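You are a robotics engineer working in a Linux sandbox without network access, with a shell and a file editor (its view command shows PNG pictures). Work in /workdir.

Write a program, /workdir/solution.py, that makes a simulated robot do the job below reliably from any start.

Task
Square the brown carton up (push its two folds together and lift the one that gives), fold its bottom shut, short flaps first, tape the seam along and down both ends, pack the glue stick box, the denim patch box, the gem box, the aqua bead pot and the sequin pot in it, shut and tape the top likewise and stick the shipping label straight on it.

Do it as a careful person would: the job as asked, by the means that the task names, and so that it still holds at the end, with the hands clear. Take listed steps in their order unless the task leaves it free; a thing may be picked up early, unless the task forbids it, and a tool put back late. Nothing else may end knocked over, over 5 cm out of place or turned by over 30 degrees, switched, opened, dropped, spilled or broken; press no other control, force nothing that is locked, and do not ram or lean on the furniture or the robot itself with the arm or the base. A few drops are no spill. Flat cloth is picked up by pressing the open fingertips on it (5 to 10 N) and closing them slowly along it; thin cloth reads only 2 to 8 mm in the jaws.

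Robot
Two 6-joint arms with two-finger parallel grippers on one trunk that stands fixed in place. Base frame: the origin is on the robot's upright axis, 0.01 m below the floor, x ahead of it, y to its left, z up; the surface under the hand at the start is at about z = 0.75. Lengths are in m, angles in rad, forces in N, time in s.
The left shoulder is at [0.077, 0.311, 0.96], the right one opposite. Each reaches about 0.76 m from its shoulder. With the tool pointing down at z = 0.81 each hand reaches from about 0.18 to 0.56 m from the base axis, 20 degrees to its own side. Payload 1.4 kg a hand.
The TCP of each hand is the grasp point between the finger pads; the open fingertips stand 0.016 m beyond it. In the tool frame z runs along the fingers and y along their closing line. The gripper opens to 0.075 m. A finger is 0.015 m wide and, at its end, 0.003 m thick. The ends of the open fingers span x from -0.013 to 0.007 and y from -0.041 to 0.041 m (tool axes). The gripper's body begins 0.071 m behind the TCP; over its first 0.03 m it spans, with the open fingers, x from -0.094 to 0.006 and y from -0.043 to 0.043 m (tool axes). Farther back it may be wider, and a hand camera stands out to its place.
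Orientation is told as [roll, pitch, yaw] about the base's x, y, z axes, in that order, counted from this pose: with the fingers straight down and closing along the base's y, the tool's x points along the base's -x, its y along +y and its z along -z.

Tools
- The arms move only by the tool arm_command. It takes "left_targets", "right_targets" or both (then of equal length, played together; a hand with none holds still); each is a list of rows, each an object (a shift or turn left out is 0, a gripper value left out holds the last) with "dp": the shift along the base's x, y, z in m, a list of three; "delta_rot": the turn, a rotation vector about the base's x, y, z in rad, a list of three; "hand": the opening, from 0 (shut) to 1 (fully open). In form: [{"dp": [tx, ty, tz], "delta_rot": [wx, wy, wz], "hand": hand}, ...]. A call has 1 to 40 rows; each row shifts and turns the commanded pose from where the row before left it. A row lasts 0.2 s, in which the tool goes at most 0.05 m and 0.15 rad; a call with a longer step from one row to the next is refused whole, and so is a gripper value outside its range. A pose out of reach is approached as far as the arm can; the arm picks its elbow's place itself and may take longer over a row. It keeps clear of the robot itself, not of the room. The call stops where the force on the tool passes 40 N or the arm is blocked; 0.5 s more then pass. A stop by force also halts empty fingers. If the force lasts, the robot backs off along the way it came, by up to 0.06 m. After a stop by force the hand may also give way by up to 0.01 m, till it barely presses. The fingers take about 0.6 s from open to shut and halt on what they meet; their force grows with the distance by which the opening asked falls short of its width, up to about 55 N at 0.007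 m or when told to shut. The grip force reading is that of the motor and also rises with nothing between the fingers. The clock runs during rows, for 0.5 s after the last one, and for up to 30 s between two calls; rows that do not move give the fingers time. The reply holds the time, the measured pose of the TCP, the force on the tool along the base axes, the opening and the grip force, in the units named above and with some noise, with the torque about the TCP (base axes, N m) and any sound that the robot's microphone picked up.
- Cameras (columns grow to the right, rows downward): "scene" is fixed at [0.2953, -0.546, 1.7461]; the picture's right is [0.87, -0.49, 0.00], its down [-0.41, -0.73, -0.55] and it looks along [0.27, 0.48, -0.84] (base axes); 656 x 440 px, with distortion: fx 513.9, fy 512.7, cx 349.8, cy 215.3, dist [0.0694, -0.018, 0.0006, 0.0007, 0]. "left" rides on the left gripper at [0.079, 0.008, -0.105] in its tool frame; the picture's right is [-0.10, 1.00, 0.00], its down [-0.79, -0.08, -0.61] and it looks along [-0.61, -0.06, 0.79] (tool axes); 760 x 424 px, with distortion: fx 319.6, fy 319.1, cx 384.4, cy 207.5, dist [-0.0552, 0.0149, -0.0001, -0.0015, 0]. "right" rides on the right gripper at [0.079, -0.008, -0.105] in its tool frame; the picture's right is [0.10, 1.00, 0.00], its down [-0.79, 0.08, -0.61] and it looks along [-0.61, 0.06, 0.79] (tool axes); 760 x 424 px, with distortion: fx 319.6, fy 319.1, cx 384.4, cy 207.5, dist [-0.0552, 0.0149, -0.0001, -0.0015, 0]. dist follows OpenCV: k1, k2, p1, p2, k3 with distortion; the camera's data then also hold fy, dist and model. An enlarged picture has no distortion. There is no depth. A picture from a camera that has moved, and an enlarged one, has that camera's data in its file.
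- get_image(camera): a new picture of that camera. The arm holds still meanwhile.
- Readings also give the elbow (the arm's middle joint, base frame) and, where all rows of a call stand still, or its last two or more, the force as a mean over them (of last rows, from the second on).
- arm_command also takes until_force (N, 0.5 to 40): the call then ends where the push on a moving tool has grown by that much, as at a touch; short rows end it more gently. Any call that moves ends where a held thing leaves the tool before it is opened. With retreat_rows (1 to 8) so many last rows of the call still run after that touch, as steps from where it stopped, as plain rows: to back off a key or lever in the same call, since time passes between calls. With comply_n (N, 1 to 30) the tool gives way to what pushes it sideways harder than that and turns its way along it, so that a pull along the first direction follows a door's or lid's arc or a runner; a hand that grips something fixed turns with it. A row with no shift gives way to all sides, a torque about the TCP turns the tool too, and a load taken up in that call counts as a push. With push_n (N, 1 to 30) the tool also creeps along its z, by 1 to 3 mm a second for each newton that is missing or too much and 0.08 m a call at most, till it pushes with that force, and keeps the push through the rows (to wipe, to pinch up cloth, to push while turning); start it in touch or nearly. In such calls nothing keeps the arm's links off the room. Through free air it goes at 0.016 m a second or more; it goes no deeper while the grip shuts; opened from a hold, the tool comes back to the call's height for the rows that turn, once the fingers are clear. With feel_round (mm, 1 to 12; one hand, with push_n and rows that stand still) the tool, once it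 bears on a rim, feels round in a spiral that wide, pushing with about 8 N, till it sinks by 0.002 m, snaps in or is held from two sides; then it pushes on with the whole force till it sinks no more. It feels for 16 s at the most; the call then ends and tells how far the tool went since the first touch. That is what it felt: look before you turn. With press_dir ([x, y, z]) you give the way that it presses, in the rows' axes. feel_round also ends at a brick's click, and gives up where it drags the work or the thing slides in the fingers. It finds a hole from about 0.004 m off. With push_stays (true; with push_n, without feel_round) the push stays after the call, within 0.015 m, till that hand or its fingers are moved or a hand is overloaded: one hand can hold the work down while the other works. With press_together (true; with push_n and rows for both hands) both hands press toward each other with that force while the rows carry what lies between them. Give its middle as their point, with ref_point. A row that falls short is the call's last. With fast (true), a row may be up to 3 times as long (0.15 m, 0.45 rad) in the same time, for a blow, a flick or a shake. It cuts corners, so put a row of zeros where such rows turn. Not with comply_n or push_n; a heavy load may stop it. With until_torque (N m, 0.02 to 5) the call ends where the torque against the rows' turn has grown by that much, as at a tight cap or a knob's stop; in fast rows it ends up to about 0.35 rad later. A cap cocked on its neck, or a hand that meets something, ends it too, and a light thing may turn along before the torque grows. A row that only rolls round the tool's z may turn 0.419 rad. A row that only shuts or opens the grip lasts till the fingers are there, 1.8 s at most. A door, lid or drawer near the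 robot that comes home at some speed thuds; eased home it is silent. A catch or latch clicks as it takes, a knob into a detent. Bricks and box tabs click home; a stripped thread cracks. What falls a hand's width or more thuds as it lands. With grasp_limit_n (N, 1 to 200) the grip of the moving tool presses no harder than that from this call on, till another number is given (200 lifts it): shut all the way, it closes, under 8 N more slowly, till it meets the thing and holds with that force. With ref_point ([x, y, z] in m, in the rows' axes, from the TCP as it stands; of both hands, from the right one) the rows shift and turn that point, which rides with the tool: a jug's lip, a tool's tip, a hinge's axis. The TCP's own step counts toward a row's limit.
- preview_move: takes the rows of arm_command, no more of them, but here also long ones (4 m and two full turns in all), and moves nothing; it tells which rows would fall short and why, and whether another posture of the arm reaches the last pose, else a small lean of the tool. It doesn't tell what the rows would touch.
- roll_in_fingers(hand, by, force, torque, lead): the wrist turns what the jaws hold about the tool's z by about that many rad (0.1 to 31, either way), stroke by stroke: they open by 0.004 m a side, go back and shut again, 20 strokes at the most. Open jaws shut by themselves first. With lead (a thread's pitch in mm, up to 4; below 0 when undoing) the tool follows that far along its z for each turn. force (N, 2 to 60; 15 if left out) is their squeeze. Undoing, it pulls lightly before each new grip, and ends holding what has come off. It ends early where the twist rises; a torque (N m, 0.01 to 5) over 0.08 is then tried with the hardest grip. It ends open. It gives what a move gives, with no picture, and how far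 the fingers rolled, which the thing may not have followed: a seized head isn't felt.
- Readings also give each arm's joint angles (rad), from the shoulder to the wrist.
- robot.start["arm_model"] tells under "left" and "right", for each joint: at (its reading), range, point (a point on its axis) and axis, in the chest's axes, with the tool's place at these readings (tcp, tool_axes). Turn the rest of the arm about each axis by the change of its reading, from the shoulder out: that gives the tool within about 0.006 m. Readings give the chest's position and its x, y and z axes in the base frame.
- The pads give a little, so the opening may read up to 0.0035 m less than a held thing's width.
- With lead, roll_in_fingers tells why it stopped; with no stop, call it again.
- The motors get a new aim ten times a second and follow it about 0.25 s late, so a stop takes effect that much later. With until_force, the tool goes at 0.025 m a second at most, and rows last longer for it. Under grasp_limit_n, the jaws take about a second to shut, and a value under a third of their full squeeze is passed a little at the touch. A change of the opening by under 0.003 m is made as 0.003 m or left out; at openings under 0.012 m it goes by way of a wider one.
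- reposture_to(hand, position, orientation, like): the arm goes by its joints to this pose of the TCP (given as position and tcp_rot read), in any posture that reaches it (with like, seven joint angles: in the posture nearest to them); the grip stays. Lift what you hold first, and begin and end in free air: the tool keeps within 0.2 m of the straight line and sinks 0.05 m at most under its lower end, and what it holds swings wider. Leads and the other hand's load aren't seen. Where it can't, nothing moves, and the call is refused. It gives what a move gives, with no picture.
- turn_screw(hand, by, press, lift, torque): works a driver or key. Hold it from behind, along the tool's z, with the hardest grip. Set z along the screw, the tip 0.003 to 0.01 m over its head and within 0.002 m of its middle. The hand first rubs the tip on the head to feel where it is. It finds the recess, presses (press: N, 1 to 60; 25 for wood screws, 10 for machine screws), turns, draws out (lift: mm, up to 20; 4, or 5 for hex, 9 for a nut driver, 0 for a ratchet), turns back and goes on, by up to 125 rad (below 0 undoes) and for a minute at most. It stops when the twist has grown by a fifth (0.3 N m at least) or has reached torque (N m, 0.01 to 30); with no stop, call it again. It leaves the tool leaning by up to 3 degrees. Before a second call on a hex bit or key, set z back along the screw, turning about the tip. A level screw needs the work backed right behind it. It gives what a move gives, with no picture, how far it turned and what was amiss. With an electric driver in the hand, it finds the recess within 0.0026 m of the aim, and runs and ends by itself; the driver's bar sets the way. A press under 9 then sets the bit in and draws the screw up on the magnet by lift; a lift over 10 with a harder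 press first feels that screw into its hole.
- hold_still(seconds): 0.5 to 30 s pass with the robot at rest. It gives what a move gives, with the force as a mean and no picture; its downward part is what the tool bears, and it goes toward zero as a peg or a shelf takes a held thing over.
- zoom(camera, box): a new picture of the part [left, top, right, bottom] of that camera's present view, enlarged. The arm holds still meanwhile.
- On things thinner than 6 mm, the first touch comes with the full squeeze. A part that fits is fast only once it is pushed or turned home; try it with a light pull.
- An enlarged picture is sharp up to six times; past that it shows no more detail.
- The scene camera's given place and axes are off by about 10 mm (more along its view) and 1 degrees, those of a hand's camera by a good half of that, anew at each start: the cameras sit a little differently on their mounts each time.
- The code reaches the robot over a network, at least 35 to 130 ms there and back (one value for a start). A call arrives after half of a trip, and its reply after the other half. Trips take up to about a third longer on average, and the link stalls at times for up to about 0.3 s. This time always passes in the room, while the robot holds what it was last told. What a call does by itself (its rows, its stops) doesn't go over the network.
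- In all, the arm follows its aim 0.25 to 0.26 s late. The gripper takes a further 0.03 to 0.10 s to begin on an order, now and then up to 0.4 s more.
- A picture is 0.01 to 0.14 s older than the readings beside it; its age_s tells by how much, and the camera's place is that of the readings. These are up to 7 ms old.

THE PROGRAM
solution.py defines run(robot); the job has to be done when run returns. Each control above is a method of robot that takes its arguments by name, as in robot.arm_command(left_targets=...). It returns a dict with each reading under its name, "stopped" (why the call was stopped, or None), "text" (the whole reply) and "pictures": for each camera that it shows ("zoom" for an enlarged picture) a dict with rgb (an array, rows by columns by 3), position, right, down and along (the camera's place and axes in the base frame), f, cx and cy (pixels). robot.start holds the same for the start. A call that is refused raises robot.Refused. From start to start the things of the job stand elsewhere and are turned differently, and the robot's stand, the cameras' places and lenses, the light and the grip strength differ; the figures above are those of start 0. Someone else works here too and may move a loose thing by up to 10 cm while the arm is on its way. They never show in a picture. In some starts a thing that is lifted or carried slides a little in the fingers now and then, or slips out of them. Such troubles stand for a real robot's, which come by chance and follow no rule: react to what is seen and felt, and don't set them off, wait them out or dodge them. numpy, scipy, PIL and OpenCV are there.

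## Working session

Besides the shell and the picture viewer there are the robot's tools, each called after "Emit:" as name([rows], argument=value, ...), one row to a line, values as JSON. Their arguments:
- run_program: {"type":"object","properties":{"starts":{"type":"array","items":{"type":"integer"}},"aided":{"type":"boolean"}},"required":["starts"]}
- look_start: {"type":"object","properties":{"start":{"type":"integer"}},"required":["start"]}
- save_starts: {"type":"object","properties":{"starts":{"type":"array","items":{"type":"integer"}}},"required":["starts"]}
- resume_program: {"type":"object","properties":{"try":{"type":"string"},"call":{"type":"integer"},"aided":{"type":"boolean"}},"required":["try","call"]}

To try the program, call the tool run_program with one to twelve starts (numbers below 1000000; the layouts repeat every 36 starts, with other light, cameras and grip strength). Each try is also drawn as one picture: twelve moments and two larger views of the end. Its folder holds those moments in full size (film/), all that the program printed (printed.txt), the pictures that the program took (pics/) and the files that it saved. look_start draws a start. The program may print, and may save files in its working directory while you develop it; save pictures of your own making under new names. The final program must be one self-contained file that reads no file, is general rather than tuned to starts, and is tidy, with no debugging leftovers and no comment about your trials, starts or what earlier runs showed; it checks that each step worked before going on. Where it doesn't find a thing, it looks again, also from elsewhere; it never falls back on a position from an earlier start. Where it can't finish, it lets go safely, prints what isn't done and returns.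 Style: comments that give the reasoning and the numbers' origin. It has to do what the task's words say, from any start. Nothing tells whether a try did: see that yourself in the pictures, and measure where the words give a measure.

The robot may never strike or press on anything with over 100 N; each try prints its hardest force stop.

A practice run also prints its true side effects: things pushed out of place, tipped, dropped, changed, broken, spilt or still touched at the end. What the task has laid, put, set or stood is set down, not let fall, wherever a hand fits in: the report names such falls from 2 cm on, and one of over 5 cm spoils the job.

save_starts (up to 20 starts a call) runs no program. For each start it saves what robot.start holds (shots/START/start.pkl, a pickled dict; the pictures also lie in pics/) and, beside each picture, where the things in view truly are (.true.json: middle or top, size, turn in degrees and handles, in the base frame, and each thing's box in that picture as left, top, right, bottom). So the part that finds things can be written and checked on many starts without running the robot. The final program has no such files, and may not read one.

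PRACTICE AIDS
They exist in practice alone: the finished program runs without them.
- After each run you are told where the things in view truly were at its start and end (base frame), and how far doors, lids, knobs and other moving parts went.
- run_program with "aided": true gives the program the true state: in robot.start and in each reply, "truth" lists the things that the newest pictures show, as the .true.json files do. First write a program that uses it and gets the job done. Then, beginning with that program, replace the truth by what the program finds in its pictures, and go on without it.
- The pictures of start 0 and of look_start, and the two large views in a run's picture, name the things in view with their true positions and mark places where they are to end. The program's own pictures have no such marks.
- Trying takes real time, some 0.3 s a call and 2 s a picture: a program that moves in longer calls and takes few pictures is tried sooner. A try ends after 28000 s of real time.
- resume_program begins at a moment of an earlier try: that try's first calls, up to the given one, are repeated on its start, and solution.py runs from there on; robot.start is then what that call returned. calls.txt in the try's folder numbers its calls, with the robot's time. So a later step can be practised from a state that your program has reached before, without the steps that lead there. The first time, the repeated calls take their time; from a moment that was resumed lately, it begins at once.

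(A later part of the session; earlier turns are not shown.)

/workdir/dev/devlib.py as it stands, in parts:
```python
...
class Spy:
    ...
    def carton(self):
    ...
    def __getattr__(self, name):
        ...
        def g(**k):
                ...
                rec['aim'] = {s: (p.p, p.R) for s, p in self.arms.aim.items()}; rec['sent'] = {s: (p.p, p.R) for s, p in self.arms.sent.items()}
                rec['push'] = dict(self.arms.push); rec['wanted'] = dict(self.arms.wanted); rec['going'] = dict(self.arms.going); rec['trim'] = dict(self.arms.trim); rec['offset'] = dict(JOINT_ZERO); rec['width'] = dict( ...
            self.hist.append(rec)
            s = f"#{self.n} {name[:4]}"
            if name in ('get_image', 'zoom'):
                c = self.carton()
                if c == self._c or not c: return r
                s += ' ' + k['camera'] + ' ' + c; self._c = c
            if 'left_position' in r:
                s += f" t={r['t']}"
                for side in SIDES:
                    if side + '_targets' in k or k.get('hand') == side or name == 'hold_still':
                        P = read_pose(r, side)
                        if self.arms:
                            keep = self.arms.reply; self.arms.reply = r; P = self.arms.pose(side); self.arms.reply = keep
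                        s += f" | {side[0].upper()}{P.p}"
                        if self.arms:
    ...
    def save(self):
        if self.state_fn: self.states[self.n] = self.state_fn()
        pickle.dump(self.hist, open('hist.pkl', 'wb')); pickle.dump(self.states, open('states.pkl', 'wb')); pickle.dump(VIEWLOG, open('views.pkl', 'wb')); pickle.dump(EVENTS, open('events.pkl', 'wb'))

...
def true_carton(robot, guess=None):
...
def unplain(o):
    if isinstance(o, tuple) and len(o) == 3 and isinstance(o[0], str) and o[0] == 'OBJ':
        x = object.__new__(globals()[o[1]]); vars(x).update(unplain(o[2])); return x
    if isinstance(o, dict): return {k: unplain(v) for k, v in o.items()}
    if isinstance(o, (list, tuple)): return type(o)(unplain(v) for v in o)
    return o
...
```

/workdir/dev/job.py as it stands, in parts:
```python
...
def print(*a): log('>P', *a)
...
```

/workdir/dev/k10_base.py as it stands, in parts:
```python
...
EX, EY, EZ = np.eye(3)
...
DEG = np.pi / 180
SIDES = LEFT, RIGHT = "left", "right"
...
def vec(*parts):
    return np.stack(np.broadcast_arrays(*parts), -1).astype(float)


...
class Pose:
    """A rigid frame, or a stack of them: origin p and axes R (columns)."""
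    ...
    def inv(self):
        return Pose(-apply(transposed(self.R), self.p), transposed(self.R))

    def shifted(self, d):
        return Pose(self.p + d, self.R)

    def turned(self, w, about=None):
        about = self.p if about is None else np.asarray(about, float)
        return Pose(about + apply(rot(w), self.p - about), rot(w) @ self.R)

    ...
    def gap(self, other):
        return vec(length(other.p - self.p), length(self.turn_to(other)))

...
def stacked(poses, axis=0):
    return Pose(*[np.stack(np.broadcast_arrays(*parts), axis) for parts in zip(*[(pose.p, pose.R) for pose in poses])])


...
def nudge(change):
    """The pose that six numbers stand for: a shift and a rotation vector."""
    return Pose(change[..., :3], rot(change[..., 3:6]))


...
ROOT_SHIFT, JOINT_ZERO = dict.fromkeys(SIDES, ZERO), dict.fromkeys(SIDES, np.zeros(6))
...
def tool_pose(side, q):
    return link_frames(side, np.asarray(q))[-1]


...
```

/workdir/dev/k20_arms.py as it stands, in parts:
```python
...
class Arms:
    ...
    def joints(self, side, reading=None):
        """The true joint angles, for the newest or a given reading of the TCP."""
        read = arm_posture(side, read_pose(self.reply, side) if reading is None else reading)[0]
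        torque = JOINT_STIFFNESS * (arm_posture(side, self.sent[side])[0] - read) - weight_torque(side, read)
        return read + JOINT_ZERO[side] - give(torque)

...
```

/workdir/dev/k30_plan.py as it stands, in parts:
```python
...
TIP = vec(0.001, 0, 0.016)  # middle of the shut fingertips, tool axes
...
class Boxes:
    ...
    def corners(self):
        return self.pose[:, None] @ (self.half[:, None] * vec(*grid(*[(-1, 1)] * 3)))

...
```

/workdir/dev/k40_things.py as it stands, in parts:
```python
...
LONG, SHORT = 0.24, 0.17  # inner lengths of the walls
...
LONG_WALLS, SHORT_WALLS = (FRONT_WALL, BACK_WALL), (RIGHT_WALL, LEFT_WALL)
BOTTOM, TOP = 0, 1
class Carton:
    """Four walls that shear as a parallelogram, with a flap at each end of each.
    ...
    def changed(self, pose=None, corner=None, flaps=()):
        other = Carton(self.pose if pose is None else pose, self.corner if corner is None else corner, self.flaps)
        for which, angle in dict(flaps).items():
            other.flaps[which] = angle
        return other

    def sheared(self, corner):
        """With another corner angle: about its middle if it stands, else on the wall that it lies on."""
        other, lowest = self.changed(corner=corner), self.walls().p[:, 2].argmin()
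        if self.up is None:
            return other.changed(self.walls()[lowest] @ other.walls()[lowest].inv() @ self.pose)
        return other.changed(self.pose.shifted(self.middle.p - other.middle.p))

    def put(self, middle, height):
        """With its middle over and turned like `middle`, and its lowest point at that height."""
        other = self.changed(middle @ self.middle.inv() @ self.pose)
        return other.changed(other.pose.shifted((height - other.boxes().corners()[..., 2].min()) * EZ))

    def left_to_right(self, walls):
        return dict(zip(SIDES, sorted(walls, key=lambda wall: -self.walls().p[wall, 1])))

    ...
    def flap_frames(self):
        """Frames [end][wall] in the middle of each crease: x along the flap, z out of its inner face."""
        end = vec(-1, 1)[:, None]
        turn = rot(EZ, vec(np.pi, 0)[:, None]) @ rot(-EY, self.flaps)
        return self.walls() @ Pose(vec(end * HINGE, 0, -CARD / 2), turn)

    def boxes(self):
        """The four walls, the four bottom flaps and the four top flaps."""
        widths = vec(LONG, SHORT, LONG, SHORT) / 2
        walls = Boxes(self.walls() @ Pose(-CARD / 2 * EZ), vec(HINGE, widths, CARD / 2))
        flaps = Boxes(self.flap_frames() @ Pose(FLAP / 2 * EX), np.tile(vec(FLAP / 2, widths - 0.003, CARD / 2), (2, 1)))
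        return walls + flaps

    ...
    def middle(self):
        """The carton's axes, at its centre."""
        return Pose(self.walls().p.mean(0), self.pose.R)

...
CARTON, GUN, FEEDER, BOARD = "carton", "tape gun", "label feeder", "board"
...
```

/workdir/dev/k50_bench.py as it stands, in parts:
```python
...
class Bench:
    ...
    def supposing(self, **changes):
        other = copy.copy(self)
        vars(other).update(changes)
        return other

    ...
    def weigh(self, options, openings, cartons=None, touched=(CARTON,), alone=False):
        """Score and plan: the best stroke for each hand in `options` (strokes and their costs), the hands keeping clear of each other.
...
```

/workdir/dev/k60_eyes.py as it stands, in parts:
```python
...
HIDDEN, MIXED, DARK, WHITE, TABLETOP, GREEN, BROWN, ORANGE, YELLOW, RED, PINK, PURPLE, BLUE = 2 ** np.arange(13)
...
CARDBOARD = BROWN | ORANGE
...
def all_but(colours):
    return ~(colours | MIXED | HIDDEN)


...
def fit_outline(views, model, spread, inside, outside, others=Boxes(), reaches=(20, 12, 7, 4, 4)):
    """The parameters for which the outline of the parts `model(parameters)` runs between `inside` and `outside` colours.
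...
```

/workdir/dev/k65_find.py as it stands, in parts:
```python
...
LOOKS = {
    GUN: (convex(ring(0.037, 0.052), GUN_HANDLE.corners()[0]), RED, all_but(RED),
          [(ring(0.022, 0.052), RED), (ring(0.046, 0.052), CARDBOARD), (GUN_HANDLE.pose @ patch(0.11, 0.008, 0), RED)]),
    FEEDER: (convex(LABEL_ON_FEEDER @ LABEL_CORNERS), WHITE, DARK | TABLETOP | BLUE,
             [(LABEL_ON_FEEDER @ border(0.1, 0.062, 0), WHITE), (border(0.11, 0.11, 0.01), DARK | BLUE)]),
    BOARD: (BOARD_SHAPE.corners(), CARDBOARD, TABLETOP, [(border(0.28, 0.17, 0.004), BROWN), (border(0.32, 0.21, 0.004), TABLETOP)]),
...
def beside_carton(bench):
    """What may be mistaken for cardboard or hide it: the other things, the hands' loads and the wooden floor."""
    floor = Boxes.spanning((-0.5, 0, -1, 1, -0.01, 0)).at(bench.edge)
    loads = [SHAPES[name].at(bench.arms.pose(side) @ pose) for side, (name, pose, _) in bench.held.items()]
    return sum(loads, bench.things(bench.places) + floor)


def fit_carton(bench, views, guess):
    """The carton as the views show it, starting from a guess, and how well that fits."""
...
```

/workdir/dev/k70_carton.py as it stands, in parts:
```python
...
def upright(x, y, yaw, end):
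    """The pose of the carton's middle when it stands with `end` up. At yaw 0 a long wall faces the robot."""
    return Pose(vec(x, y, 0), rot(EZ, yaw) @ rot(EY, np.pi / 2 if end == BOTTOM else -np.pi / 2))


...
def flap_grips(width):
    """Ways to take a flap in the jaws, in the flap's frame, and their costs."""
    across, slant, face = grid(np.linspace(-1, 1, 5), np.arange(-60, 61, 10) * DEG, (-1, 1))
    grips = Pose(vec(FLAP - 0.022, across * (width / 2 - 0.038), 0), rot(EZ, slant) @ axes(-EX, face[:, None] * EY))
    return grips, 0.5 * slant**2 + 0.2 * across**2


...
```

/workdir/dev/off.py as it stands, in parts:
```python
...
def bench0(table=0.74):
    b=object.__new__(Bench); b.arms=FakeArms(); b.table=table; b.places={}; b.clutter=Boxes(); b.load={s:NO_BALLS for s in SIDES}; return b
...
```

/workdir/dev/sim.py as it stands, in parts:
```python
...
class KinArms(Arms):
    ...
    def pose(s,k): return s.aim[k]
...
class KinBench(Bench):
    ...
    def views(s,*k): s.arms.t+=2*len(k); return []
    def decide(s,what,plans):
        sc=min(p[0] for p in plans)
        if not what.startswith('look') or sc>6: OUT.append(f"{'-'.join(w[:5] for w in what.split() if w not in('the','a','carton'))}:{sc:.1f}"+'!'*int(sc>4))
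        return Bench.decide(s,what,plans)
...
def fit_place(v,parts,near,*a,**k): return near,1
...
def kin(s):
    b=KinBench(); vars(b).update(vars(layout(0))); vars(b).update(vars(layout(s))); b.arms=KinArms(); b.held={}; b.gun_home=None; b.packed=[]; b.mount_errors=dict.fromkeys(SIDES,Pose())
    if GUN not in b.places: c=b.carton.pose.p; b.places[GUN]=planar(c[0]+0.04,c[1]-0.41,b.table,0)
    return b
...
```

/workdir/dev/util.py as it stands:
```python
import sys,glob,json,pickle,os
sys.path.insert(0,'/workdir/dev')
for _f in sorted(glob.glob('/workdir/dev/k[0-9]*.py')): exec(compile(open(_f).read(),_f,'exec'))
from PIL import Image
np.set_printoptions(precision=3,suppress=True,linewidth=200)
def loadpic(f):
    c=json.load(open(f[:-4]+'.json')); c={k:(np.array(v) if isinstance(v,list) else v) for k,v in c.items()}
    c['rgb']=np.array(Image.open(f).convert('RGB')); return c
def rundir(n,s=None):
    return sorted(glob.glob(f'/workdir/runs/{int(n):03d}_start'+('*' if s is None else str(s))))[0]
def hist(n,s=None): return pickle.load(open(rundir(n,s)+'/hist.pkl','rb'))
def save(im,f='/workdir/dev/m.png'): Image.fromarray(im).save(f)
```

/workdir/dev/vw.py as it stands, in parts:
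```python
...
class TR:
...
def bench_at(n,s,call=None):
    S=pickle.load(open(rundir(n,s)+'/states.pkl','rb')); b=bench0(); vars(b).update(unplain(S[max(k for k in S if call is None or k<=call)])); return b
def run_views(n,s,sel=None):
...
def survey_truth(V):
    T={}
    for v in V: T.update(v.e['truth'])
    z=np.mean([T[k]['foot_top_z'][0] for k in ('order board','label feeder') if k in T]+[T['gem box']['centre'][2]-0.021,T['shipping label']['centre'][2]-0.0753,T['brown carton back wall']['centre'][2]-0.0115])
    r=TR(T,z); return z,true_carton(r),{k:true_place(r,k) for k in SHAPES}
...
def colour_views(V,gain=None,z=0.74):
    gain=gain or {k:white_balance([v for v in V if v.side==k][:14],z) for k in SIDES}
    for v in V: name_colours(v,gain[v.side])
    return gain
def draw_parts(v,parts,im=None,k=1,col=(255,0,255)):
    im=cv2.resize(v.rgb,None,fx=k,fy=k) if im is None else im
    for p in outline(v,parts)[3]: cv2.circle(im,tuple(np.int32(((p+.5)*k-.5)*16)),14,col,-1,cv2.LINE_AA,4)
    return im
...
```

```bash
cd /workdir && cat >> dev/vw.py <<'E'
def trace(n,s,a,z):
    "yields call number, true carton (in my frame), true-ish hand poses"
    H=hist(n,s); b=bench_at(n,s,a); c=b.carton.changed(b.carton.pose.shifted(-b.off))
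    for h in H:
        if not a<=h['n']<=z or 'left_position' not in h: continue
        JOINT_ZERO.update(h['offset']); ROOT_SHIFT.update(h['root'])
        A=object.__new__(Arms); A.reply=h; A.sent={k:Pose(*v) for k,v in h['sent'].items()}
        T={t['name']:t for t in h.get('truth') or []}
        if sum(k.startswith('brown carton') for k in T)>=4: c=true_carton(TR(T,b.table),c)
        yield h,c.changed(c.pose.shifted(b.off)),{k:A.pose(k) for k in SIDES}
def mm(v): return np.round(1000*np.asarray(v)).astype(int)
E
cat > /tmp/t1.py <<'E'
exec(open('/workdir/dev/vw.py').read())
for s,a,z in((22,392,396),(12,355,364)):
  for h,c,P in trace(64,s,a,z):
    if h['call']=='arm_command': print(s,h['n'],[ (mm(c.middle.inv()@(P[k]@TIP)),np.round(c.pose.R[:,1]@P[k].R,2)) for k in SIDES], round(np.arccos(-c.pose.R[2,0])/DEG), mm(c.boxes().corners()[...,2].min()-bench_at(64,s).table))
E
python3 /tmp/t1.py | sed 's/array//g; s/  */ /g'
```

```text
22 392 [(([-20, 123, -59]), ([ 0.37, -0.18, -0.91])), (([ -17, -131, -58]), ([-0.25, 0.7 , 0.67]))] 0 1
22 393 [(([-20, 124, -56]), ([ 0.38, -0.18, -0.91])), (([ -17, -131, -58]), ([-0.26, 0.7 , 0.67]))] 0 1
22 394 [(([-31, 122, -63]), ([ 0.4 , -0.31, -0.86])), (([ -24, -131, -49]), ([-0.16, 0.69, 0.71]))] 63 12
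22 395 [(([-31, 124, -61]), ([ 0.36, -0.28, -0.89])), (([ -26, -130, -50]), ([-0.22, 0.59, 0.78]))] 65 21
22 396 [(([ -29, 104, -136]), ([ 0.32, -0.13, -0.94])), (([ -47, -115, -127]), ([-0.22, 0.53, 0.82]))] 90 -1
12 355 [(([-21, 159, -61]), ([ 0.13, -0.12, -0.98])), (([ -16, -159, -61]), ([0.47, 0.85, 0.22]))] 0 1
12 356 [(([-21, 159, -61]), ([ 0.13, -0.12, -0.98])), (([ -16, -158, -61]), ([0.48, 0.85, 0.22]))] 0 1
12 357 [(([-18, 121, -60]), ([ 0.14, -0.11, -0.98])), (([ -18, -133, -61]), ([0.46, 0.86, 0.22]))] 0 1
12 358 [(([-16, 120, -59]), ([ 0.15, -0.11, -0.98])), (([ -14, -134, -61]), ([0.45, 0.87, 0.21]))] 0 1
12 359 [(([-24, 119, -54]), ([ 0.17, -0.14, -0.98])), (([ -19, -135, -59]), ([0.49, 0.85, 0.2 ]))] 58 20
12 360 [(([-26, 121, -54]), ([ 0.12, -0.13, -0.98])), (([ -24, -133, -61]), ([0.36, 0.78, 0.52]))] 59 16
12 361 [(([-24, 121, -54]), ([ 0.1 , -0.11, -0.99])), (([ -24, -133, -61]), ([0.34, 0.79, 0.52]))] 62 -1
12 362 [(([-25, 121, -54]), ([ 0.16, -0.11, -0.98])), (([ -24, -132, -61]), ([0.34, 0.77, 0.54]))] 64 6
12 363 [(([-26, 121, -53]), ([ 0.13, -0.07, -0.99])), (([ -24, -132, -61]), ([0.32, 0.77, 0.55]))] 74 -1
12 364 [(([-27, 122, -54]), ([ 0.13, -0.1 , -0.99])), (([ -23, -132, -63]), ([0.35, 0.77, 0.54]))] 90 0
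```

```bash
cd /workdir && cat > /tmp/t1.py <<'E'
exec(open('/workdir/dev/vw.py').read())
for s,a,z in((22,407,421),(22,426,440),(18,150,163)):
  for h,c,P in trace(64,s,a,z):
    if h['call']=='arm_command': print(s,h['n'],[ (mm(c.middle.inv()@(P[k]@TIP)),mm(P[k].p-h['aim'][k][0])) for k in SIDES],mm(c.middle.p[:2]), (h['stopped'] or '')[:40])
E
python3 /tmp/t1.py | sed 's/array//g; s/  */ /g; s/[][(),]//g'; grep -A2 "slide the" runs/064_start22/log.txt | sed -n 5,12p; cat dev/k60_eyes.py | sed -n 60,170p
```

```text
22 407  1 147 37 -2 3 -2  -25 -109 -214 -1 3 -1  337 -122 
22 408  1 146 36 -2 3 -2  0 -140 38 -2 3 -4  337 -122 
22 412  1 146 36 -2 3 -2  4 -138 39 -5 3 -5  337 -122 
22 413  1 146 36 -2 3 -2  -2 -143 33 2 0 2  337 -122 
22 414  4 147 81 -5 2 3  -1 -144 82  1 -1 2  337 -122 
22 415  -1 140 79 -4 13 5  0 -140 83  4 -12 2  337 -122 stopped in row 4 left hand: the force 
22 416 -60 126 80  2 -6 4  -55 -118 84 -9 -2 1  337 -115 
22 417 -122 141 82  4 -2 2 -119 -100 85 -22 -3 0  337 -114 
22 418 -180 152 83  4 -2 1 -196 -88 86 -20 -3 -2  337 -114 
22 419 -169 177 82 -7 2 -3 -213 -117 85 -3 -9 -6  337 -114 
22 420 -169 178 36 -7 3 -2 -218 -120 40  4 -9 -6  337 -114 
22 421 -182 241 -189 -5 3 -3 -218 -120 39  3 -10 -5  337 -114 
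22 426  -1 147 39 -5 3 -4  -42 -72 -215  4 -1 -1  337 -114 
22 427  -2 146 39 -3 3 -5  0 -148 37  0 -5 -3  337 -114 
22 431  -2 145 39 -4 2 -4  0 -143 36 -1 -1 -2  337 -114 
22 432  -4 142 33 0 0 1  0 -143 36 -1 -1 -2  337 -114 
22 433  -3 142 81 -2 0 4  3 -140 83 -5 0 2  337 -114 
22 434  -7 133 80 3 4 4  2 -129 83 -1 -8 2  339 -118 stopped in row 4 left hand: the force 
22 435 -47 131 81 -2 -1 3  -31 -122 84 -12 -7 1  354 -103 
22 436 -50 131 83  0 -2 1  -36 -122 85 -27 -18 0 397 -72 
22 437 -109 133 82  2 -4 1 -115 -111 86 -18 -7 -2 399 -69 
22 438 -101 158 81 -7 2 -2 -130 -138 85  -2 -11 -6 399 -69 
22 439 -99 160 35 -9 2 -1 -134 -141 41  3 -11 -7 399 -69 
22 440 -119 223 -189 -5 4 -3 -134 -141 41  3 -12 -7 399 -69 
18 150  -2 141 -42 -4 0 -8  1 -147 -38 -2 -1 -3 458 -65 
18 154  3 142 -29  1 -1 5  2 -147 -37 -1 0 -2 458 -66 
18 155  3 142 -29  1 -1 5  2 -147 -37 -1 0 -2 458 -66 
18 156  -1 140 -85 -4 -1 -1  -3 -146 -86 -4 2 -1 458 -66 
18 157  -3 121 -87 -8 -4 -2  -2 -129 -88 -3 1 -2 458 -66 
18 158  -2 121 -87 -3 -6 -3  -3 -128 -88 -27 5 -3 447 -62 
18 159  -3 121 -86  5 0 -2  -3 -128 -87 -26 6 -3 453 -56 
18 160  -3 122 -86 16 6 -1  -3 -128 -88 -29 0 -3 455 -53 
18 161 -18 137 -84  2 3 -5  25 -151 -81 -1 -1 -2 455 -53 
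18 162 -22 140 -41 -3 5 -6  28 -152 -36  2 -2 -1 455 -53 
18 163 -39 204 177  0 0 -5  26 -139 -35  1 -1 -1 458 -66 
- slide the carton 1.2
-     left margin 0.62 z[ 0.09 -0.57 -0.81] cam[-0.79 -0.54  0.3 ] -> z[ 0.09 -0.57 -0.81] cam[-0.79 -0.54  0.3 ]
-     right margin 0.5 z[ 0.18  0.73 -0.66] cam[-0.77 -0.31 -0.56] -> z[ 0.18  0.73 -0.66] cam[-0.77 -0.31 -0.56]
--
- slide the carton 1.2
-     left margin 0.59 z[ 0.09 -0.57 -0.81] cam[-0.79 -0.54  0.3 ] -> z[ 0.09 -0.57 -0.81] cam[-0.79 -0.54  0.3 ]
-     right margin 0.5 z[ 0.18  0.73 -0.66] cam[-0.77 -0.31 -0.56] -> z[ 0.18  0.73 -0.66] cam[-0.77 -0.31 -0.56]
--
def colours_beside(view, others):
    """A view's colours, with the boxes `others` blanked out."""
    return np.where(silhouette(view, Boxes(others.pose, others.half + 0.004).corners()), HIDDEN, view.colours)


def agreement(views, colours, points, wanted):
    """From 0 to 1: how far the views, the steep ones most, agree that the points show one of the `wanted` colours."""
    seen = np.array([sample(image, view.project(points), HIDDEN) for view, image in zip(views, colours)])
    weight = (seen != HIDDEN) * np.array([0.1 + unit(view.pose.p - points)[..., 2] ** 4 for view in views])
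    return (weight * (seen & wanted > 0)).sum(0) / (weight.sum(0) + 0.05)


def search(views, pattern, near, reach, turns, others=Boxes()):
    """The pose, shifted from `near` along the table and turned by one of `turns`, at which a pattern matches best.

    A pattern lists groups of points, each with the colours that it should show.
    """
    colours, steps = [colours_beside(view, others) for view in views], np.arange(-reach, reach, PLAN_CELL)
    cells, scores = near.p + vec(steps[:, None], steps, 0), np.zeros((len(pattern), len(turns), len(steps), len(steps)), np.float32)
    for group, (points, wanted) in zip(scores, pattern):
        points = apply(near.R, points)
        size, levels = int(length(points[:, :2]).max() / PLAN_CELL) + 2, np.rint(points[:, 2] / 0.025)
        for level in np.unique(levels):
            layer = points[levels == level]
            shown = np.float32(agreement(views, colours, cells + layer[:, 2].mean() * EZ, wanted))
            for score, turn in zip(group, turns):
                stencil = np.zeros((2 * size + 1,) * 2, np.float32)
                np.add.at(stencil, tuple(size + np.rint(apply(rot(EZ, turn), layer).T[:2] / PLAN_CELL).astype(int)), 1 / len(points))
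                score += cv2.filter2D(shown, -1, stencil, borderType=cv2.BORDER_CONSTANT)
    turn, *cell = np.unravel_index(ndimage.gaussian_filter((scores + 0.05).prod(0), 0.7).argmax(), scores.shape[1:])
    return Pose(cells[tuple(cell)], rot(EZ, turns[turn]) @ near.R)


def outline(view, parts):
    """Points every few pixels along the outline of convex parts, as shares between two corners, and its outward normals."""
    pixels, (count, each, _) = view.project(parts), parts.shape
    hulls = [each * k + cv2.convexHull(np.float32(pixels[k]), returnPoints=False).ravel() for k in range(count)]
    first, second = np.concatenate(hulls), np.concatenate([np.roll(hull, -1) for hull in hulls])
    corners, pixels = parts.reshape(-1, 3), pixels.reshape(-1, 2)
    ahead = (corners - view.pose.p) @ view.pose.R[:, 2] > 0.02
    samples = np.minimum(length(pixels[second] - pixels[first]) / 6 + 0.6, 60).astype(int) * (ahead[first] & ahead[second])
    share = np.concatenate([(np.arange(n) + 0.5) / max(n, 1) for n in samples])[:, None]
    first, second = np.repeat(first, samples), np.repeat(second, samples)
    normal = unit(pixels[second] - pixels[first])[:, ::-1] * (1, -1)
    at = view.project(corners[first] * (1 - share) + corners[second] * share)
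    keep = ~sample(silhouette(view, parts), at[:, None] + normal[:, None] * vec(2, 5)[:, None], True).any(1)
    return first[keep], second[keep], share[keep], at[keep], normal[keep]


def fit_outline(views, model, spread, inside, outside, others=Boxes(), reaches=(20, 12, 7, 4, 4)):
    """The parameters for which the outline of the parts `model(parameters)` runs between `inside` and `outside` colours.

    Each is expected within about its `spread` of zero. Also returns the share of the outline in sight that fits.
    """
    colours, spread = [colours_beside(view, others) for view in views], np.asarray(spread, float)
    x = np.zeros(len(spread))
    for reach in reaches:  # pixels
        parts = np.array([model(x + step) for step in np.vstack([0 * x, 1e-3 * np.diag(spread)])])
        corners, steps = parts.reshape(len(parts), -1, 3), np.arange(-reach - 3, reach + 4)
        slopes, misses = [], []
        for view, image in zip(views, colours):
            first, second, share, at, normal = outline(view, parts[0])
            seen = sample(image, at[:, None] + normal[:, None] * steps[:, None], HIDDEN)
            runs = [np.lib.stride_tricks.sliding_window_view(seen & wanted > 0, 3, 1).sum(-1) for wanted in (inside, outside)]
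            edge = np.where(np.minimum(runs[0][:, :-4], runs[1][:, 4:]) >= 2, runs[0][:, :-4] + runs[1][:, 4:], -9)
            nearest = (edge - np.abs(steps[3:-3]) / reach).argmax(1)[:, None] - reach
            vote = 4.0**edge * (np.abs(steps[3:-3] - nearest) <= 2)
            miss = np.where(edge.max(1) > 0, vote @ steps[3:-3] / vote.sum(1), 1e3)
            moved = dot(view.project(corners[1:, first] * (1 - share) + corners[1:, second] * share) - at, normal)
            in_sight = (seen[:, reach:reach + 7] != HIDDEN).all(1) | (miss < reach)
            slopes.append(1e3 * moved.T[in_sight])
            misses.append(miss[in_sight])
        slope, miss, step = np.vstack(slopes), np.concatenate(misses), 0 * x
        for tolerance in np.geomspace(reach, max(reach / 4, 1.5), 5):
            # Neighbouring points err alike, so about ten of them count as one.
            weighted = slope.T * 0.1 / (1 + ((miss - slope @ step) / tolerance) ** 2) ** 2
            step = np.linalg.solve(weighted @ slope + np.eye(len(x)), weighted @ miss - x / spread)
        x = x + step * spread
    return x, (np.abs(miss - slope @ step) < 3).sum() / (len(miss) + 10)


def fit_place(views, parts, near, inside, outside, others=Boxes(), height=0.0003):
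    """The pose of a rigid thing that stands on a level surface, which is known within `height`, and how well it fits."""
    def place(x):
        return near.shifted(x[:3]).turned(x[3] * EZ)

    x, quality = fit_outline(views, lambda x: place(x) @ parts, (0.02, 0.02, height, 0.2), inside, outside, others)
    return place(x), quality


def ring(radius, z):
    angles = np.arange(24) * 15 * DEG
    return vec(radius * np.cos(angles), radius * np.sin(angles), np.reshape(z, (-1, 1))).reshape(-1, 3)


def border(long, wide, z):
    square = ring(1, 0)[:, :2]
    return vec(*(square / np.abs(square).max(1, keepdims=True) * (long / 2, wide / 2)).T, z)


def patch(long, wide, z):
    return vec(*grid(np.linspace(-long, long, 9) / 2, np.linspace(-wide, wide, 7) / 2), z)


def convex(*parts):
    """Convex parts, with their corners repeated so that all have equally many."""
    return np.array([np.resize(part, (max(map(len, parts)), 3)) for part in parts])
```

```bash
cd /workdir && cat > /tmp/t1.py <<'E'
__name__='x'; exec(open('/workdir/dev/sim.py').read())
b=kin(2); OUT=[]
def plan(bench,which,side,a):
    carton=bench.carton; end=carton.up; w=carton.left_to_right(SHORT_WALLS)[which]
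    states=[carton]*2+[carton.changed(flaps={(end,w):x*DEG}) for x in (a/3,2*a/3,a,0.6*a,0.6*a)]
    grips,cost=flap_grips(SHORT)
    off=vec(np.r_[0.05,np.zeros(len(states)-2),0.05],0,0)
    sc,p=bench.weigh({side:(stacked([s.flap_frames()[end,w] for s in states])@grips[:,None].shifted(off),cost)},{side:0.03},[s.boxes() for s in states],alone=True)
    return f"{sc:.1f}"
for site in [(0.44,0,0),(0.44,-0.02,21),(0.46,-0.02,42),(0.46,-0.1,28),(0.44,0.04,49),(0.40,0,0),(0.44,0,60),(0.44,0,90)]:
    bb=b.supposing(carton=b.carton.sheared(82*DEG).put(upright(site[0],site[1],site[2]*DEG,BOTTOM),b.table))
    print(site,*[f"| {w[0]}flap {h[0]}hand "+' '.join(plan(bb,w,h,a) for a in (40,55,70)) for w in SIDES for h in SIDES])
E
python3 /tmp/t1.py
```

```text
(0.44, 0, 0) | lflap lhand 0.1 4.2 11.1 | lflap rhand 3.2 3.4 5.1 | rflap lhand 0.6 11.4 40.0 | rflap rhand 0.6 16.2 40.0
(0.44, -0.02, 21) | lflap lhand 1.9 40.0 40.0 | lflap rhand 0.3 4.8 11.1 | rflap lhand 40.0 40.0 40.0 | rflap rhand 0.2 2.8 34.7
(0.46, -0.02, 42) | lflap lhand 40.0 40.0 40.0 | lflap rhand 0.1 4.2 11.1 | rflap lhand 40.0 40.0 40.0 | rflap rhand 0.2 2.8 18.2
(0.46, -0.1, 28) | lflap lhand 40.0 40.0 40.0 | lflap rhand 0.1 4.2 11.1 | rflap lhand 40.0 40.0 40.0 | rflap rhand 0.2 2.8 24.3
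(0.44, 0.04, 49) | lflap lhand 40.0 40.0 40.0 | lflap rhand 0.3 4.2 11.1 | rflap lhand 40.0 40.0 40.0 | rflap rhand 0.3 4.6 21.5
(0.4, 0, 0) | lflap lhand 0.1 4.2 11.4 | lflap rhand 2.7 3.0 3.6 | rflap lhand 0.6 11.2 38.6 | rflap rhand 0.6 22.4 40.0
(0.44, 0, 60) | lflap lhand 40.0 40.0 40.0 | lflap rhand 0.1 4.2 11.1 | rflap lhand 40.0 40.0 40.0 | rflap rhand 0.4 4.9 21.7
(0.44, 0, 90) | lflap lhand 5.7 40.0 40.0 | lflap rhand 0.4 12.0 13.1 | rflap lhand 40.0 40.0 40.0 | rflap rhand 4.3 10.2 13.4
```

```bash
cd /workdir && cat >> dev/vw.py <<'E'
class StillArms:
    def __init__(s,v): s.v=v
    def pose(s,k): return tool_pose(k,s.v.joints[k])
def events(n,s,kind):
    "yields event, bench at that time, its coloured views"
    E=pickle.load(open(rundir(n,s)+'/events.pkl','rb')); L=pickle.load(open(rundir(n,s)+'/views.pkl','rb'))
    for e in E:
        if e['kind']!=kind: continue
        def load(e=e):
            ns={x['n'] for x in L[e['views'][0]:e['views'][1]]}; V=run_views(n,s,lambda x:x['n'] in ns)
            b=bench0(); vars(b).update(unplain(e['state'])); colour_views(V,b.gains); b.arms=StillArms(V[-1]); return b,V
        yield unplain({k:v for k,v in e.items() if k!='state'}),load
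E
cat > /tmp/t1.py <<'E'
exec(open('/workdir/dev/vw.py').read())
ims=[]
for s in (2,12,22,28,31):
  for e,load in events(64,s,'moved'):
    if not e['out']: continue
    b,V=load()
    if e['name']==CARTON:
        seen,q=fit_carton(b,V,b.carton); g=b.carton.middle.gap(seen.middle)
        print(s,e['n'],len(V),round(q,2),mm(g[0]),round(g[1]/DEG))
        im=draw_parts(V[0],b.carton.boxes().corners())
    else:
        P=LOOKS[e['name']]; pl,q=fit_place(V,P[0],b.places[e['name']],P[1],P[2],b.carton.boxes()); g=pl.gap(b.places[e['name']])
        print(s,e['n'],e['name'],round(q,2),mm(g[0]),round(g[1]/DEG)); im=draw_parts(V[0],b.places[e['name']]@P[0])
    if (s,e['n']) in((2,159),(2,241),(12,280),(22,175),(22,509),(31,153)): ims.append(cv2.resize(im,(456,254)))
save(np.vstack([np.hstack(ims[:3]),np.hstack(ims[3:6])]))
E
grep -n "def save" -A3 dev/off.py; python3 /tmp/t1.py
```

```text
2 159 1 0.41 15 3
2 170 1 0.57 21 3
2 241 1 0.68 18 9
12 280 tape gun 0.66 16 0
12 625 2 0.62 28 11
12 672 tape gun 0.85 6 1
12 738 tape gun 0.85 5 1
22 175 1 0.25 26 15
22 186 1 0.25 9 5
22 315 tape gun 0.84 6 1
22 509 1 0.53 33 10
22 537 1 0.65 22 3
28 291 1 0.61 18 2
31 153 2 0.52 16 0
```

View /workdir/dev/m.png

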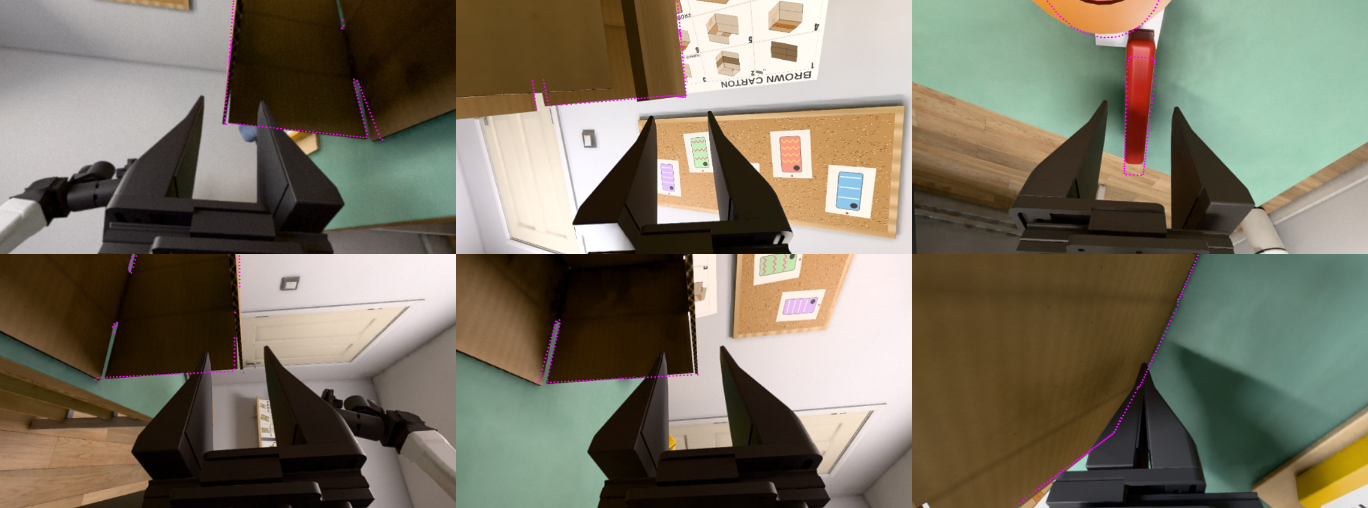

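```bash
cd /workdir && sed -n 1,58p dev/k60_eyes.py; cat > /tmp/t1.py <<'E'
exec(open('/workdir/dev/vw.py').read())
import sys
rng=np.random.default_rng(0); R=[]
def still(b,V,c,ins):
    def state(x):
        return Carton(c.pose.turned(x[3]*EZ,c.middle.p).shifted(x[:3]),c.corner,c.flaps+x[4:].reshape(2,4))
    return fit_outline(V,lambda x:state(x).boxes().corners(),np.r_[.002,.002,.002,.01,[.04]*8],ins,all_but(ins),beside_carton(b),(14,7,4))[1]
for s in map(int,sys.argv[1:]):
  for e,load in events(64,s,'moved'):
    if e['name']!=CARTON or (s,e['n']) in((12,625),(18,209)): continue
    b,V=load(); row=[s,e['n'],e['step']]
    for d in (0,.03,.03,.07):
        a=rng.uniform(0,6.28); c=b.carton.changed(b.carton.pose.shifted(vec(np.cos(a),np.sin(a),0)*d))
        row+=[still(b,V,c,CARDBOARD|DARK)]
        seen,q=fit_carton(b,V,c); row+=[q,c.middle.gap(seen.middle)[0]]
    R.append(row)
np.save(f'/tmp/mv{sys.argv[1]}.npy',R)
E
export OMP_NUM_THREADS=1; (python3 /tmp/t1.py 2 12 18 & python3 /tmp/t1.py 22 28 31; wait); python3 - <<'E'
import numpy as np
np.set_printoptions(precision=2,suppress=True,linewidth=200)
R=np.vstack([np.load('/tmp/mv2.npy'),np.load('/tmp/mv22.npy')]); print(len(R))
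print('unmoved',np.sort(R[:,3])[:25]); print(R[np.argsort(R[:,3])[:6],:6])
for k in (6,9,12): print('moved',np.sort(R[:,k])[-15:])
E
```

```text
# ----------------------------------------------------------------------------
# Finding things: colours tell where a thing roughly is, its outline where exactly
# ----------------------------------------------------------------------------
TABLE_RGB = vec(125, 160, 142)  # every camera is balanced so that the table top looks like this
HIDDEN, MIXED, DARK, WHITE, TABLETOP, GREEN, BROWN, ORANGE, YELLOW, RED, PINK, PURPLE, BLUE = 2 ** np.arange(13)
# Ranges of hue (degrees), saturation and value.
COLOURS = {DARK: (0, 360, 0, 0.42, 0, 0.45), WHITE: (0, 360, 0, 0.14, 0.55, 9), TABLETOP: (115, 185, 0.12, 0.4, 0.22, 9),
           GREEN: (95, 180, 0.45, 1, 0.12, 9), BROWN: (17, 48, 0.18, 0.68, 0.15, 9), ORANGE: (19, 48, 0.68, 1, 0.15, 9),
           YELLOW: (42, 64, 0.45, 1, 0.3, 9), RED: (349, 376, 0.35, 1, 0.15, 9), PINK: (314, 349, 0.25, 1, 0.2, 9),
           PURPLE: (258, 314, 0.35, 1, 0.12, 9), BLUE: (195, 250, 0.42, 1, 0.12, 9)}
CARDBOARD = BROWN | ORANGE
PLAN_CELL = 0.005


def all_but(colours):
    return ~(colours | MIXED | HIDDEN)


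def sample(image, pixels, default):
    """What an image holds at some pixels; `default` outside it."""
    column, row = np.moveaxis(np.rint(np.clip(pixels, -1, image.shape[1::-1])).astype(int), -1, 0)
    return np.pad(image, [(0, 1)] * 2 + [(0, 0)] * (image.ndim - 2), constant_values=default)[row, column]


def white_balance(views, table):
    """Gains for a camera. The table top is the commonest colour among the less red half of what lies on it."""
    spots = vec(*grid(np.arange(0.33, 0.7, 0.025), np.arange(-0.6, 0.6, 0.025)), table)
    rgb = np.vstack([sample(view.rgb, view.project(spots), 0) for view in views])
    rgb = rgb[rgb.min(1) > 60]
    tint = np.log(rgb[:, ::2] / rgb[:, 1:2])
    alike = length(tint[tint[:, 0] < np.median(tint[:, 0])][::10, None] - tint) < 0.04
    return TABLE_RGB / np.median(rgb[alike[alike.sum(1).argmax()]], 0)


def silhouette(view, parts):
    """The pixels that convex parts cover, each given by its corners."""
    mask = np.zeros(view.rgb.shape[:2], np.uint8)
    for corners in parts:
        ahead = (corners - view.pose.p) @ view.pose.R[:, 2] - 0.02
        i, j = grid(np.flatnonzero(ahead > 0), np.flatnonzero(ahead <= 0))
        cut = corners[i] + (corners[j] - corners[i]) * (ahead[i] / (ahead[i] - ahead[j]))[:, None]
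        if ahead.max() > 0:
            cv2.fillConvexPoly(mask, cv2.convexHull(np.int32(8 * view.project(np.vstack([corners[ahead > 0], cut])))), 1, shift=3)
    return mask > 0


def name_colours(view, gain):
    """Give each pixel one of the COLOURS, or HIDDEN where it shows one of the arms."""
    hue, view.saturation, value = cv2.split(cv2.cvtColor(cv2.GaussianBlur(np.float32(view.rgb * gain / 255), (3, 3), 0.6), cv2.COLOR_RGB2HSV))
    view.colours = np.where(value < 0.15, DARK, MIXED)
    for colour, (h0, h1, s0, s1, v0, v1) in COLOURS.items():
        view.colours[((hue - h0) % 360 <= h1 - h0) & (view.saturation >= s0) & (view.saturation <= s1) & (value >= v0) & (value <= v1)] = colour
    own, other = [np.column_stack(arm_balls(side, view.joints[side], view.openings[side])) for side in (view.side, OTHER[view.side])]
    balls, around = np.vstack([own[:2 * len(FINGER_BALLS) + 4], other]), unit(vec(*grid(*[(-1, 0, 1)] * 3)))
    view.colours[silhouette(view, balls[:, None, :3] + 1.25 * balls[:, None, 3:] * around)] = HIDDEN

72
unmoved [0.27 0.43 0.47 0.5  0.51 0.52 0.55 0.56 0.57 0.57 0.57 0.6  0.6  0.61 0.61 0.61 0.63 0.63 0.65 0.65 0.65 0.69 0.69 0.69 0.69]
[[  2.   205.     3.     0.27   0.54   0.  ]
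 [  2.   241.     3.     0.43   0.68   0.02]
 [  2.   260.     3.     0.47   0.72   0.  ]
 [ 31.   250.     3.     0.5    0.52   0.01]
 [ 31.   209.     3.     0.51   0.79   0.  ]
 [ 12.   535.     8.     0.52   0.66   0.  ]]
moved [0.38 0.39 0.39 0.41 0.41 0.41 0.42 0.43 0.47 0.48 0.51 0.63 0.67 0.72 0.87]
moved [0.41 0.43 0.44 0.44 0.45 0.45 0.46 0.47 0.48 0.48 0.53 0.56 0.63 0.64 0.66]
moved [0.3  0.32 0.33 0.33 0.35 0.35 0.35 0.36 0.37 0.37 0.38 0.39 0.42 0.45 0.48]
```

```bash
cd /workdir && python3 - <<'E'
import numpy as np
R=np.vstack([np.load('/tmp/mv2.npy'),np.load('/tmp/mv22.npy')])
for nm,f in dict(old=lambda t,q,g:(q<.3)|(g>.012),t5=lambda t,q,g:t<.5,t6=lambda t,q,g:t<.6,both=lambda t,q,g:(t<.45)|((g>.012)&(q>t+.05)),b2=lambda t,q,g:(t<.25)|((g>.012)&(t<.65))|((t<.5)&(q<.5))).items():
    print(nm,[int(f(*R[:,k:k+3].T).sum()) for k in (3,6,9,12)])
E
cat > /tmp/t1.py <<'E'
exec(open('/workdir/dev/vw.py').read())
ims=[]
for s,n in ((22,406),(18,199),(28,223),(31,233)):
  for e,load in events(64,s,'carton'):
    if e['n']!=n: continue
    b,V=load(); print(s,n,len(V),'from truth',[round(fit_carton(b,V[:k],e['truth'])[1],2) for k in (2,4,6)],'got',round(fit_carton(b,V,e['got'])[1],2))
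    ims.append(np.hstack([cv2.resize(draw_parts(v,e['got'].boxes().corners()),(342,190)) for v in (V*2)[:4]]))
save(np.vstack(ims))
E
python3 /tmp/t1.py
```

```text
old [9, 66, 67, 68]
t5 [3, 67, 67, 72]
t6 [12, 68, 69, 72]
both [3, 69, 70, 70]
b2 [4, 68, 70, 72]
22 406 2 from truth [np.float64(0.72), np.float64(0.72), np.float64(0.72)] got 0.79
18 199 6 from truth [np.float64(0.78), np.float64(0.79), np.float64(0.77)] got 0.07
28 223 6 from truth [np.float64(0.82), np.float64(0.87), np.float64(0.83)] got 0.55
31 233 6 from truth [np.float64(0.85), np.float64(0.89), np.float64(0.87)] got 0.11
```

View /workdir/dev/m.png

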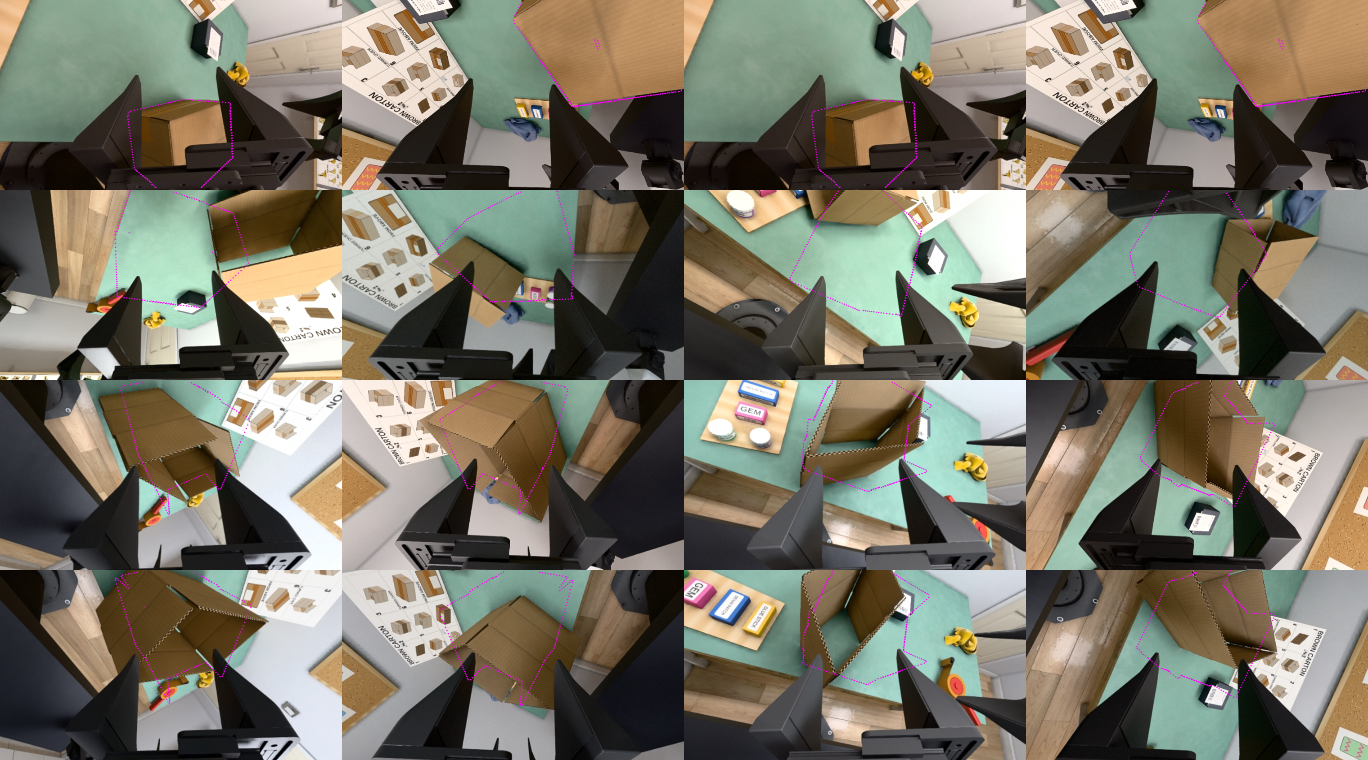

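```bash
cd /workdir && cat > /tmp/t1.py <<'E'
exec(open('/workdir/dev/vw.py').read())
ims=[]
parts,ins,out,_=LOOKS[GUN]
for s in (12,22,28,31):
  for e,load in events(64,s,'gun'):
    b,V=load(); hand=b.arms.pose(RIGHT); pose=b.held[RIGHT][1]; row=''
    for reaches in ((40,20,10,5,5),(40,20,10,5,5,5,5,5),(10,5,5)):
        x,q=fit_outline(V,lambda x:hand@nudge(x)@pose@parts,(0.01,0.002,0.006,0.02,0.1,0.02),ins,out,reaches=reaches); row+=f' | {mm(x[:3])} {np.round(x[3:]/DEG).astype(int)} {q:.2f}'
    x0,q=fit_outline(V,lambda x:hand@nudge(x)@pose@parts,(0.002,0.001,0.002,0.01,0.03,0.01),ins,out,reaches=(40,20,10,5,5)); row+=f' | {mm(x0[:3])} {np.round(x0[3:]/DEG).astype(int)} {q:.2f}'
    print(s,e['n'],row.replace('  ',' '))
    if (s,e['n']) in((12,84),(31,92),(12,294),(22,328),(12,302),(22,88)): ims.append(cv2.resize(draw_parts(V[0],hand@pose@parts),(456,254)))
save(np.vstack([np.hstack(ims[:3]),np.hstack(ims[3:6])]))
E
python3 /tmp/t1.py
```

```text
12 84  | [16 1 9] [ 0 -1 0] 0.72 | [16 1 9] [ 0 -1 0] 0.70 | [-1 1 7] [ 0 -3 1] 0.71 | [0 1 4] [ 0 -2 0] 0.69
12 294  | [ 0 0 -7] [ 0 -3 1] 0.55 | [ 2 0 -1] [0 1 0] 0.52 | [ 2 0 -1] [0 1 0] 0.53 | [ 1 0 -1] [0 1 0] 0.54
12 302  | [-1 -1 0] [ 0 -1 1] 0.71 | [-1 -1 0] [ 0 -1 1] 0.73 | [-1 -1 1] [0 0 1] 0.72 | [0 0 0] [0 0 0] 0.66
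12 686  | [ 3 0 -7] [ 0 -3 1] 0.64 | [ 4 1 -3] [0 0 0] 0.56 | [ 4 0 -3] [0 0 0] 0.61 | [ 3 0 -1] [0 0 0] 0.55
12 717  | [ 1 2 -5] [ 0 -4 1] 0.65 | [ 1 2 -4] [ 0 -4 1] 0.65 | [ 0 2 -6] [ 0 -5 1] 0.67 | [1 2 1] [ 0 -1 1] 0.59
12 751  | [-2 0 -7] [ 0 -5 0] 0.66 | [-1 0 -2] [ 0 -1 0] 0.62 | [-1 0 -3] [ 0 -1 0] 0.62 | [0 0 0] [0 0 0] 0.63
22 88  | [-1 0 7] [ 0 -2 0] 0.69 | [-1 0 7] [ 0 -2 0] 0.69 | [0 0 7] [ 0 -2 0] 0.69 | [0 0 4] [ 0 -2 0] 0.72
22 328  | [ 6 0 -1] [0 5 0] 0.61 | [ 6 0 -1] [0 5 0] 0.60 | [ 6 0 -1] [0 5 0] 0.60 | [ 5 0 -3] [0 2 0] 0.53
22 336  | [-1 -2 0] [0 0 1] 0.62 | [-1 -2 0] [0 0 1] 0.63 | [-1 -2 0] [0 0 1] 0.65 | [0 0 0] [0 0 0] 0.60
28 84  | [17 2 9] [0 0 0] 0.71 | [17 2 9] [ 0 -1 0] 0.71 | [-1 2 7] [ 0 -3 1] 0.72 | [0 1 4] [ 0 -3 0] 0.71
31 92  | [20 -2 1] [ 0 -2 0] 0.74 | [20 -1 1] [ 0 -2 0] 0.74 | [ 2 -1 4] [ 0 0 -1] 0.71 | [ 1 -1 3] [0 0 0] 0.71
```

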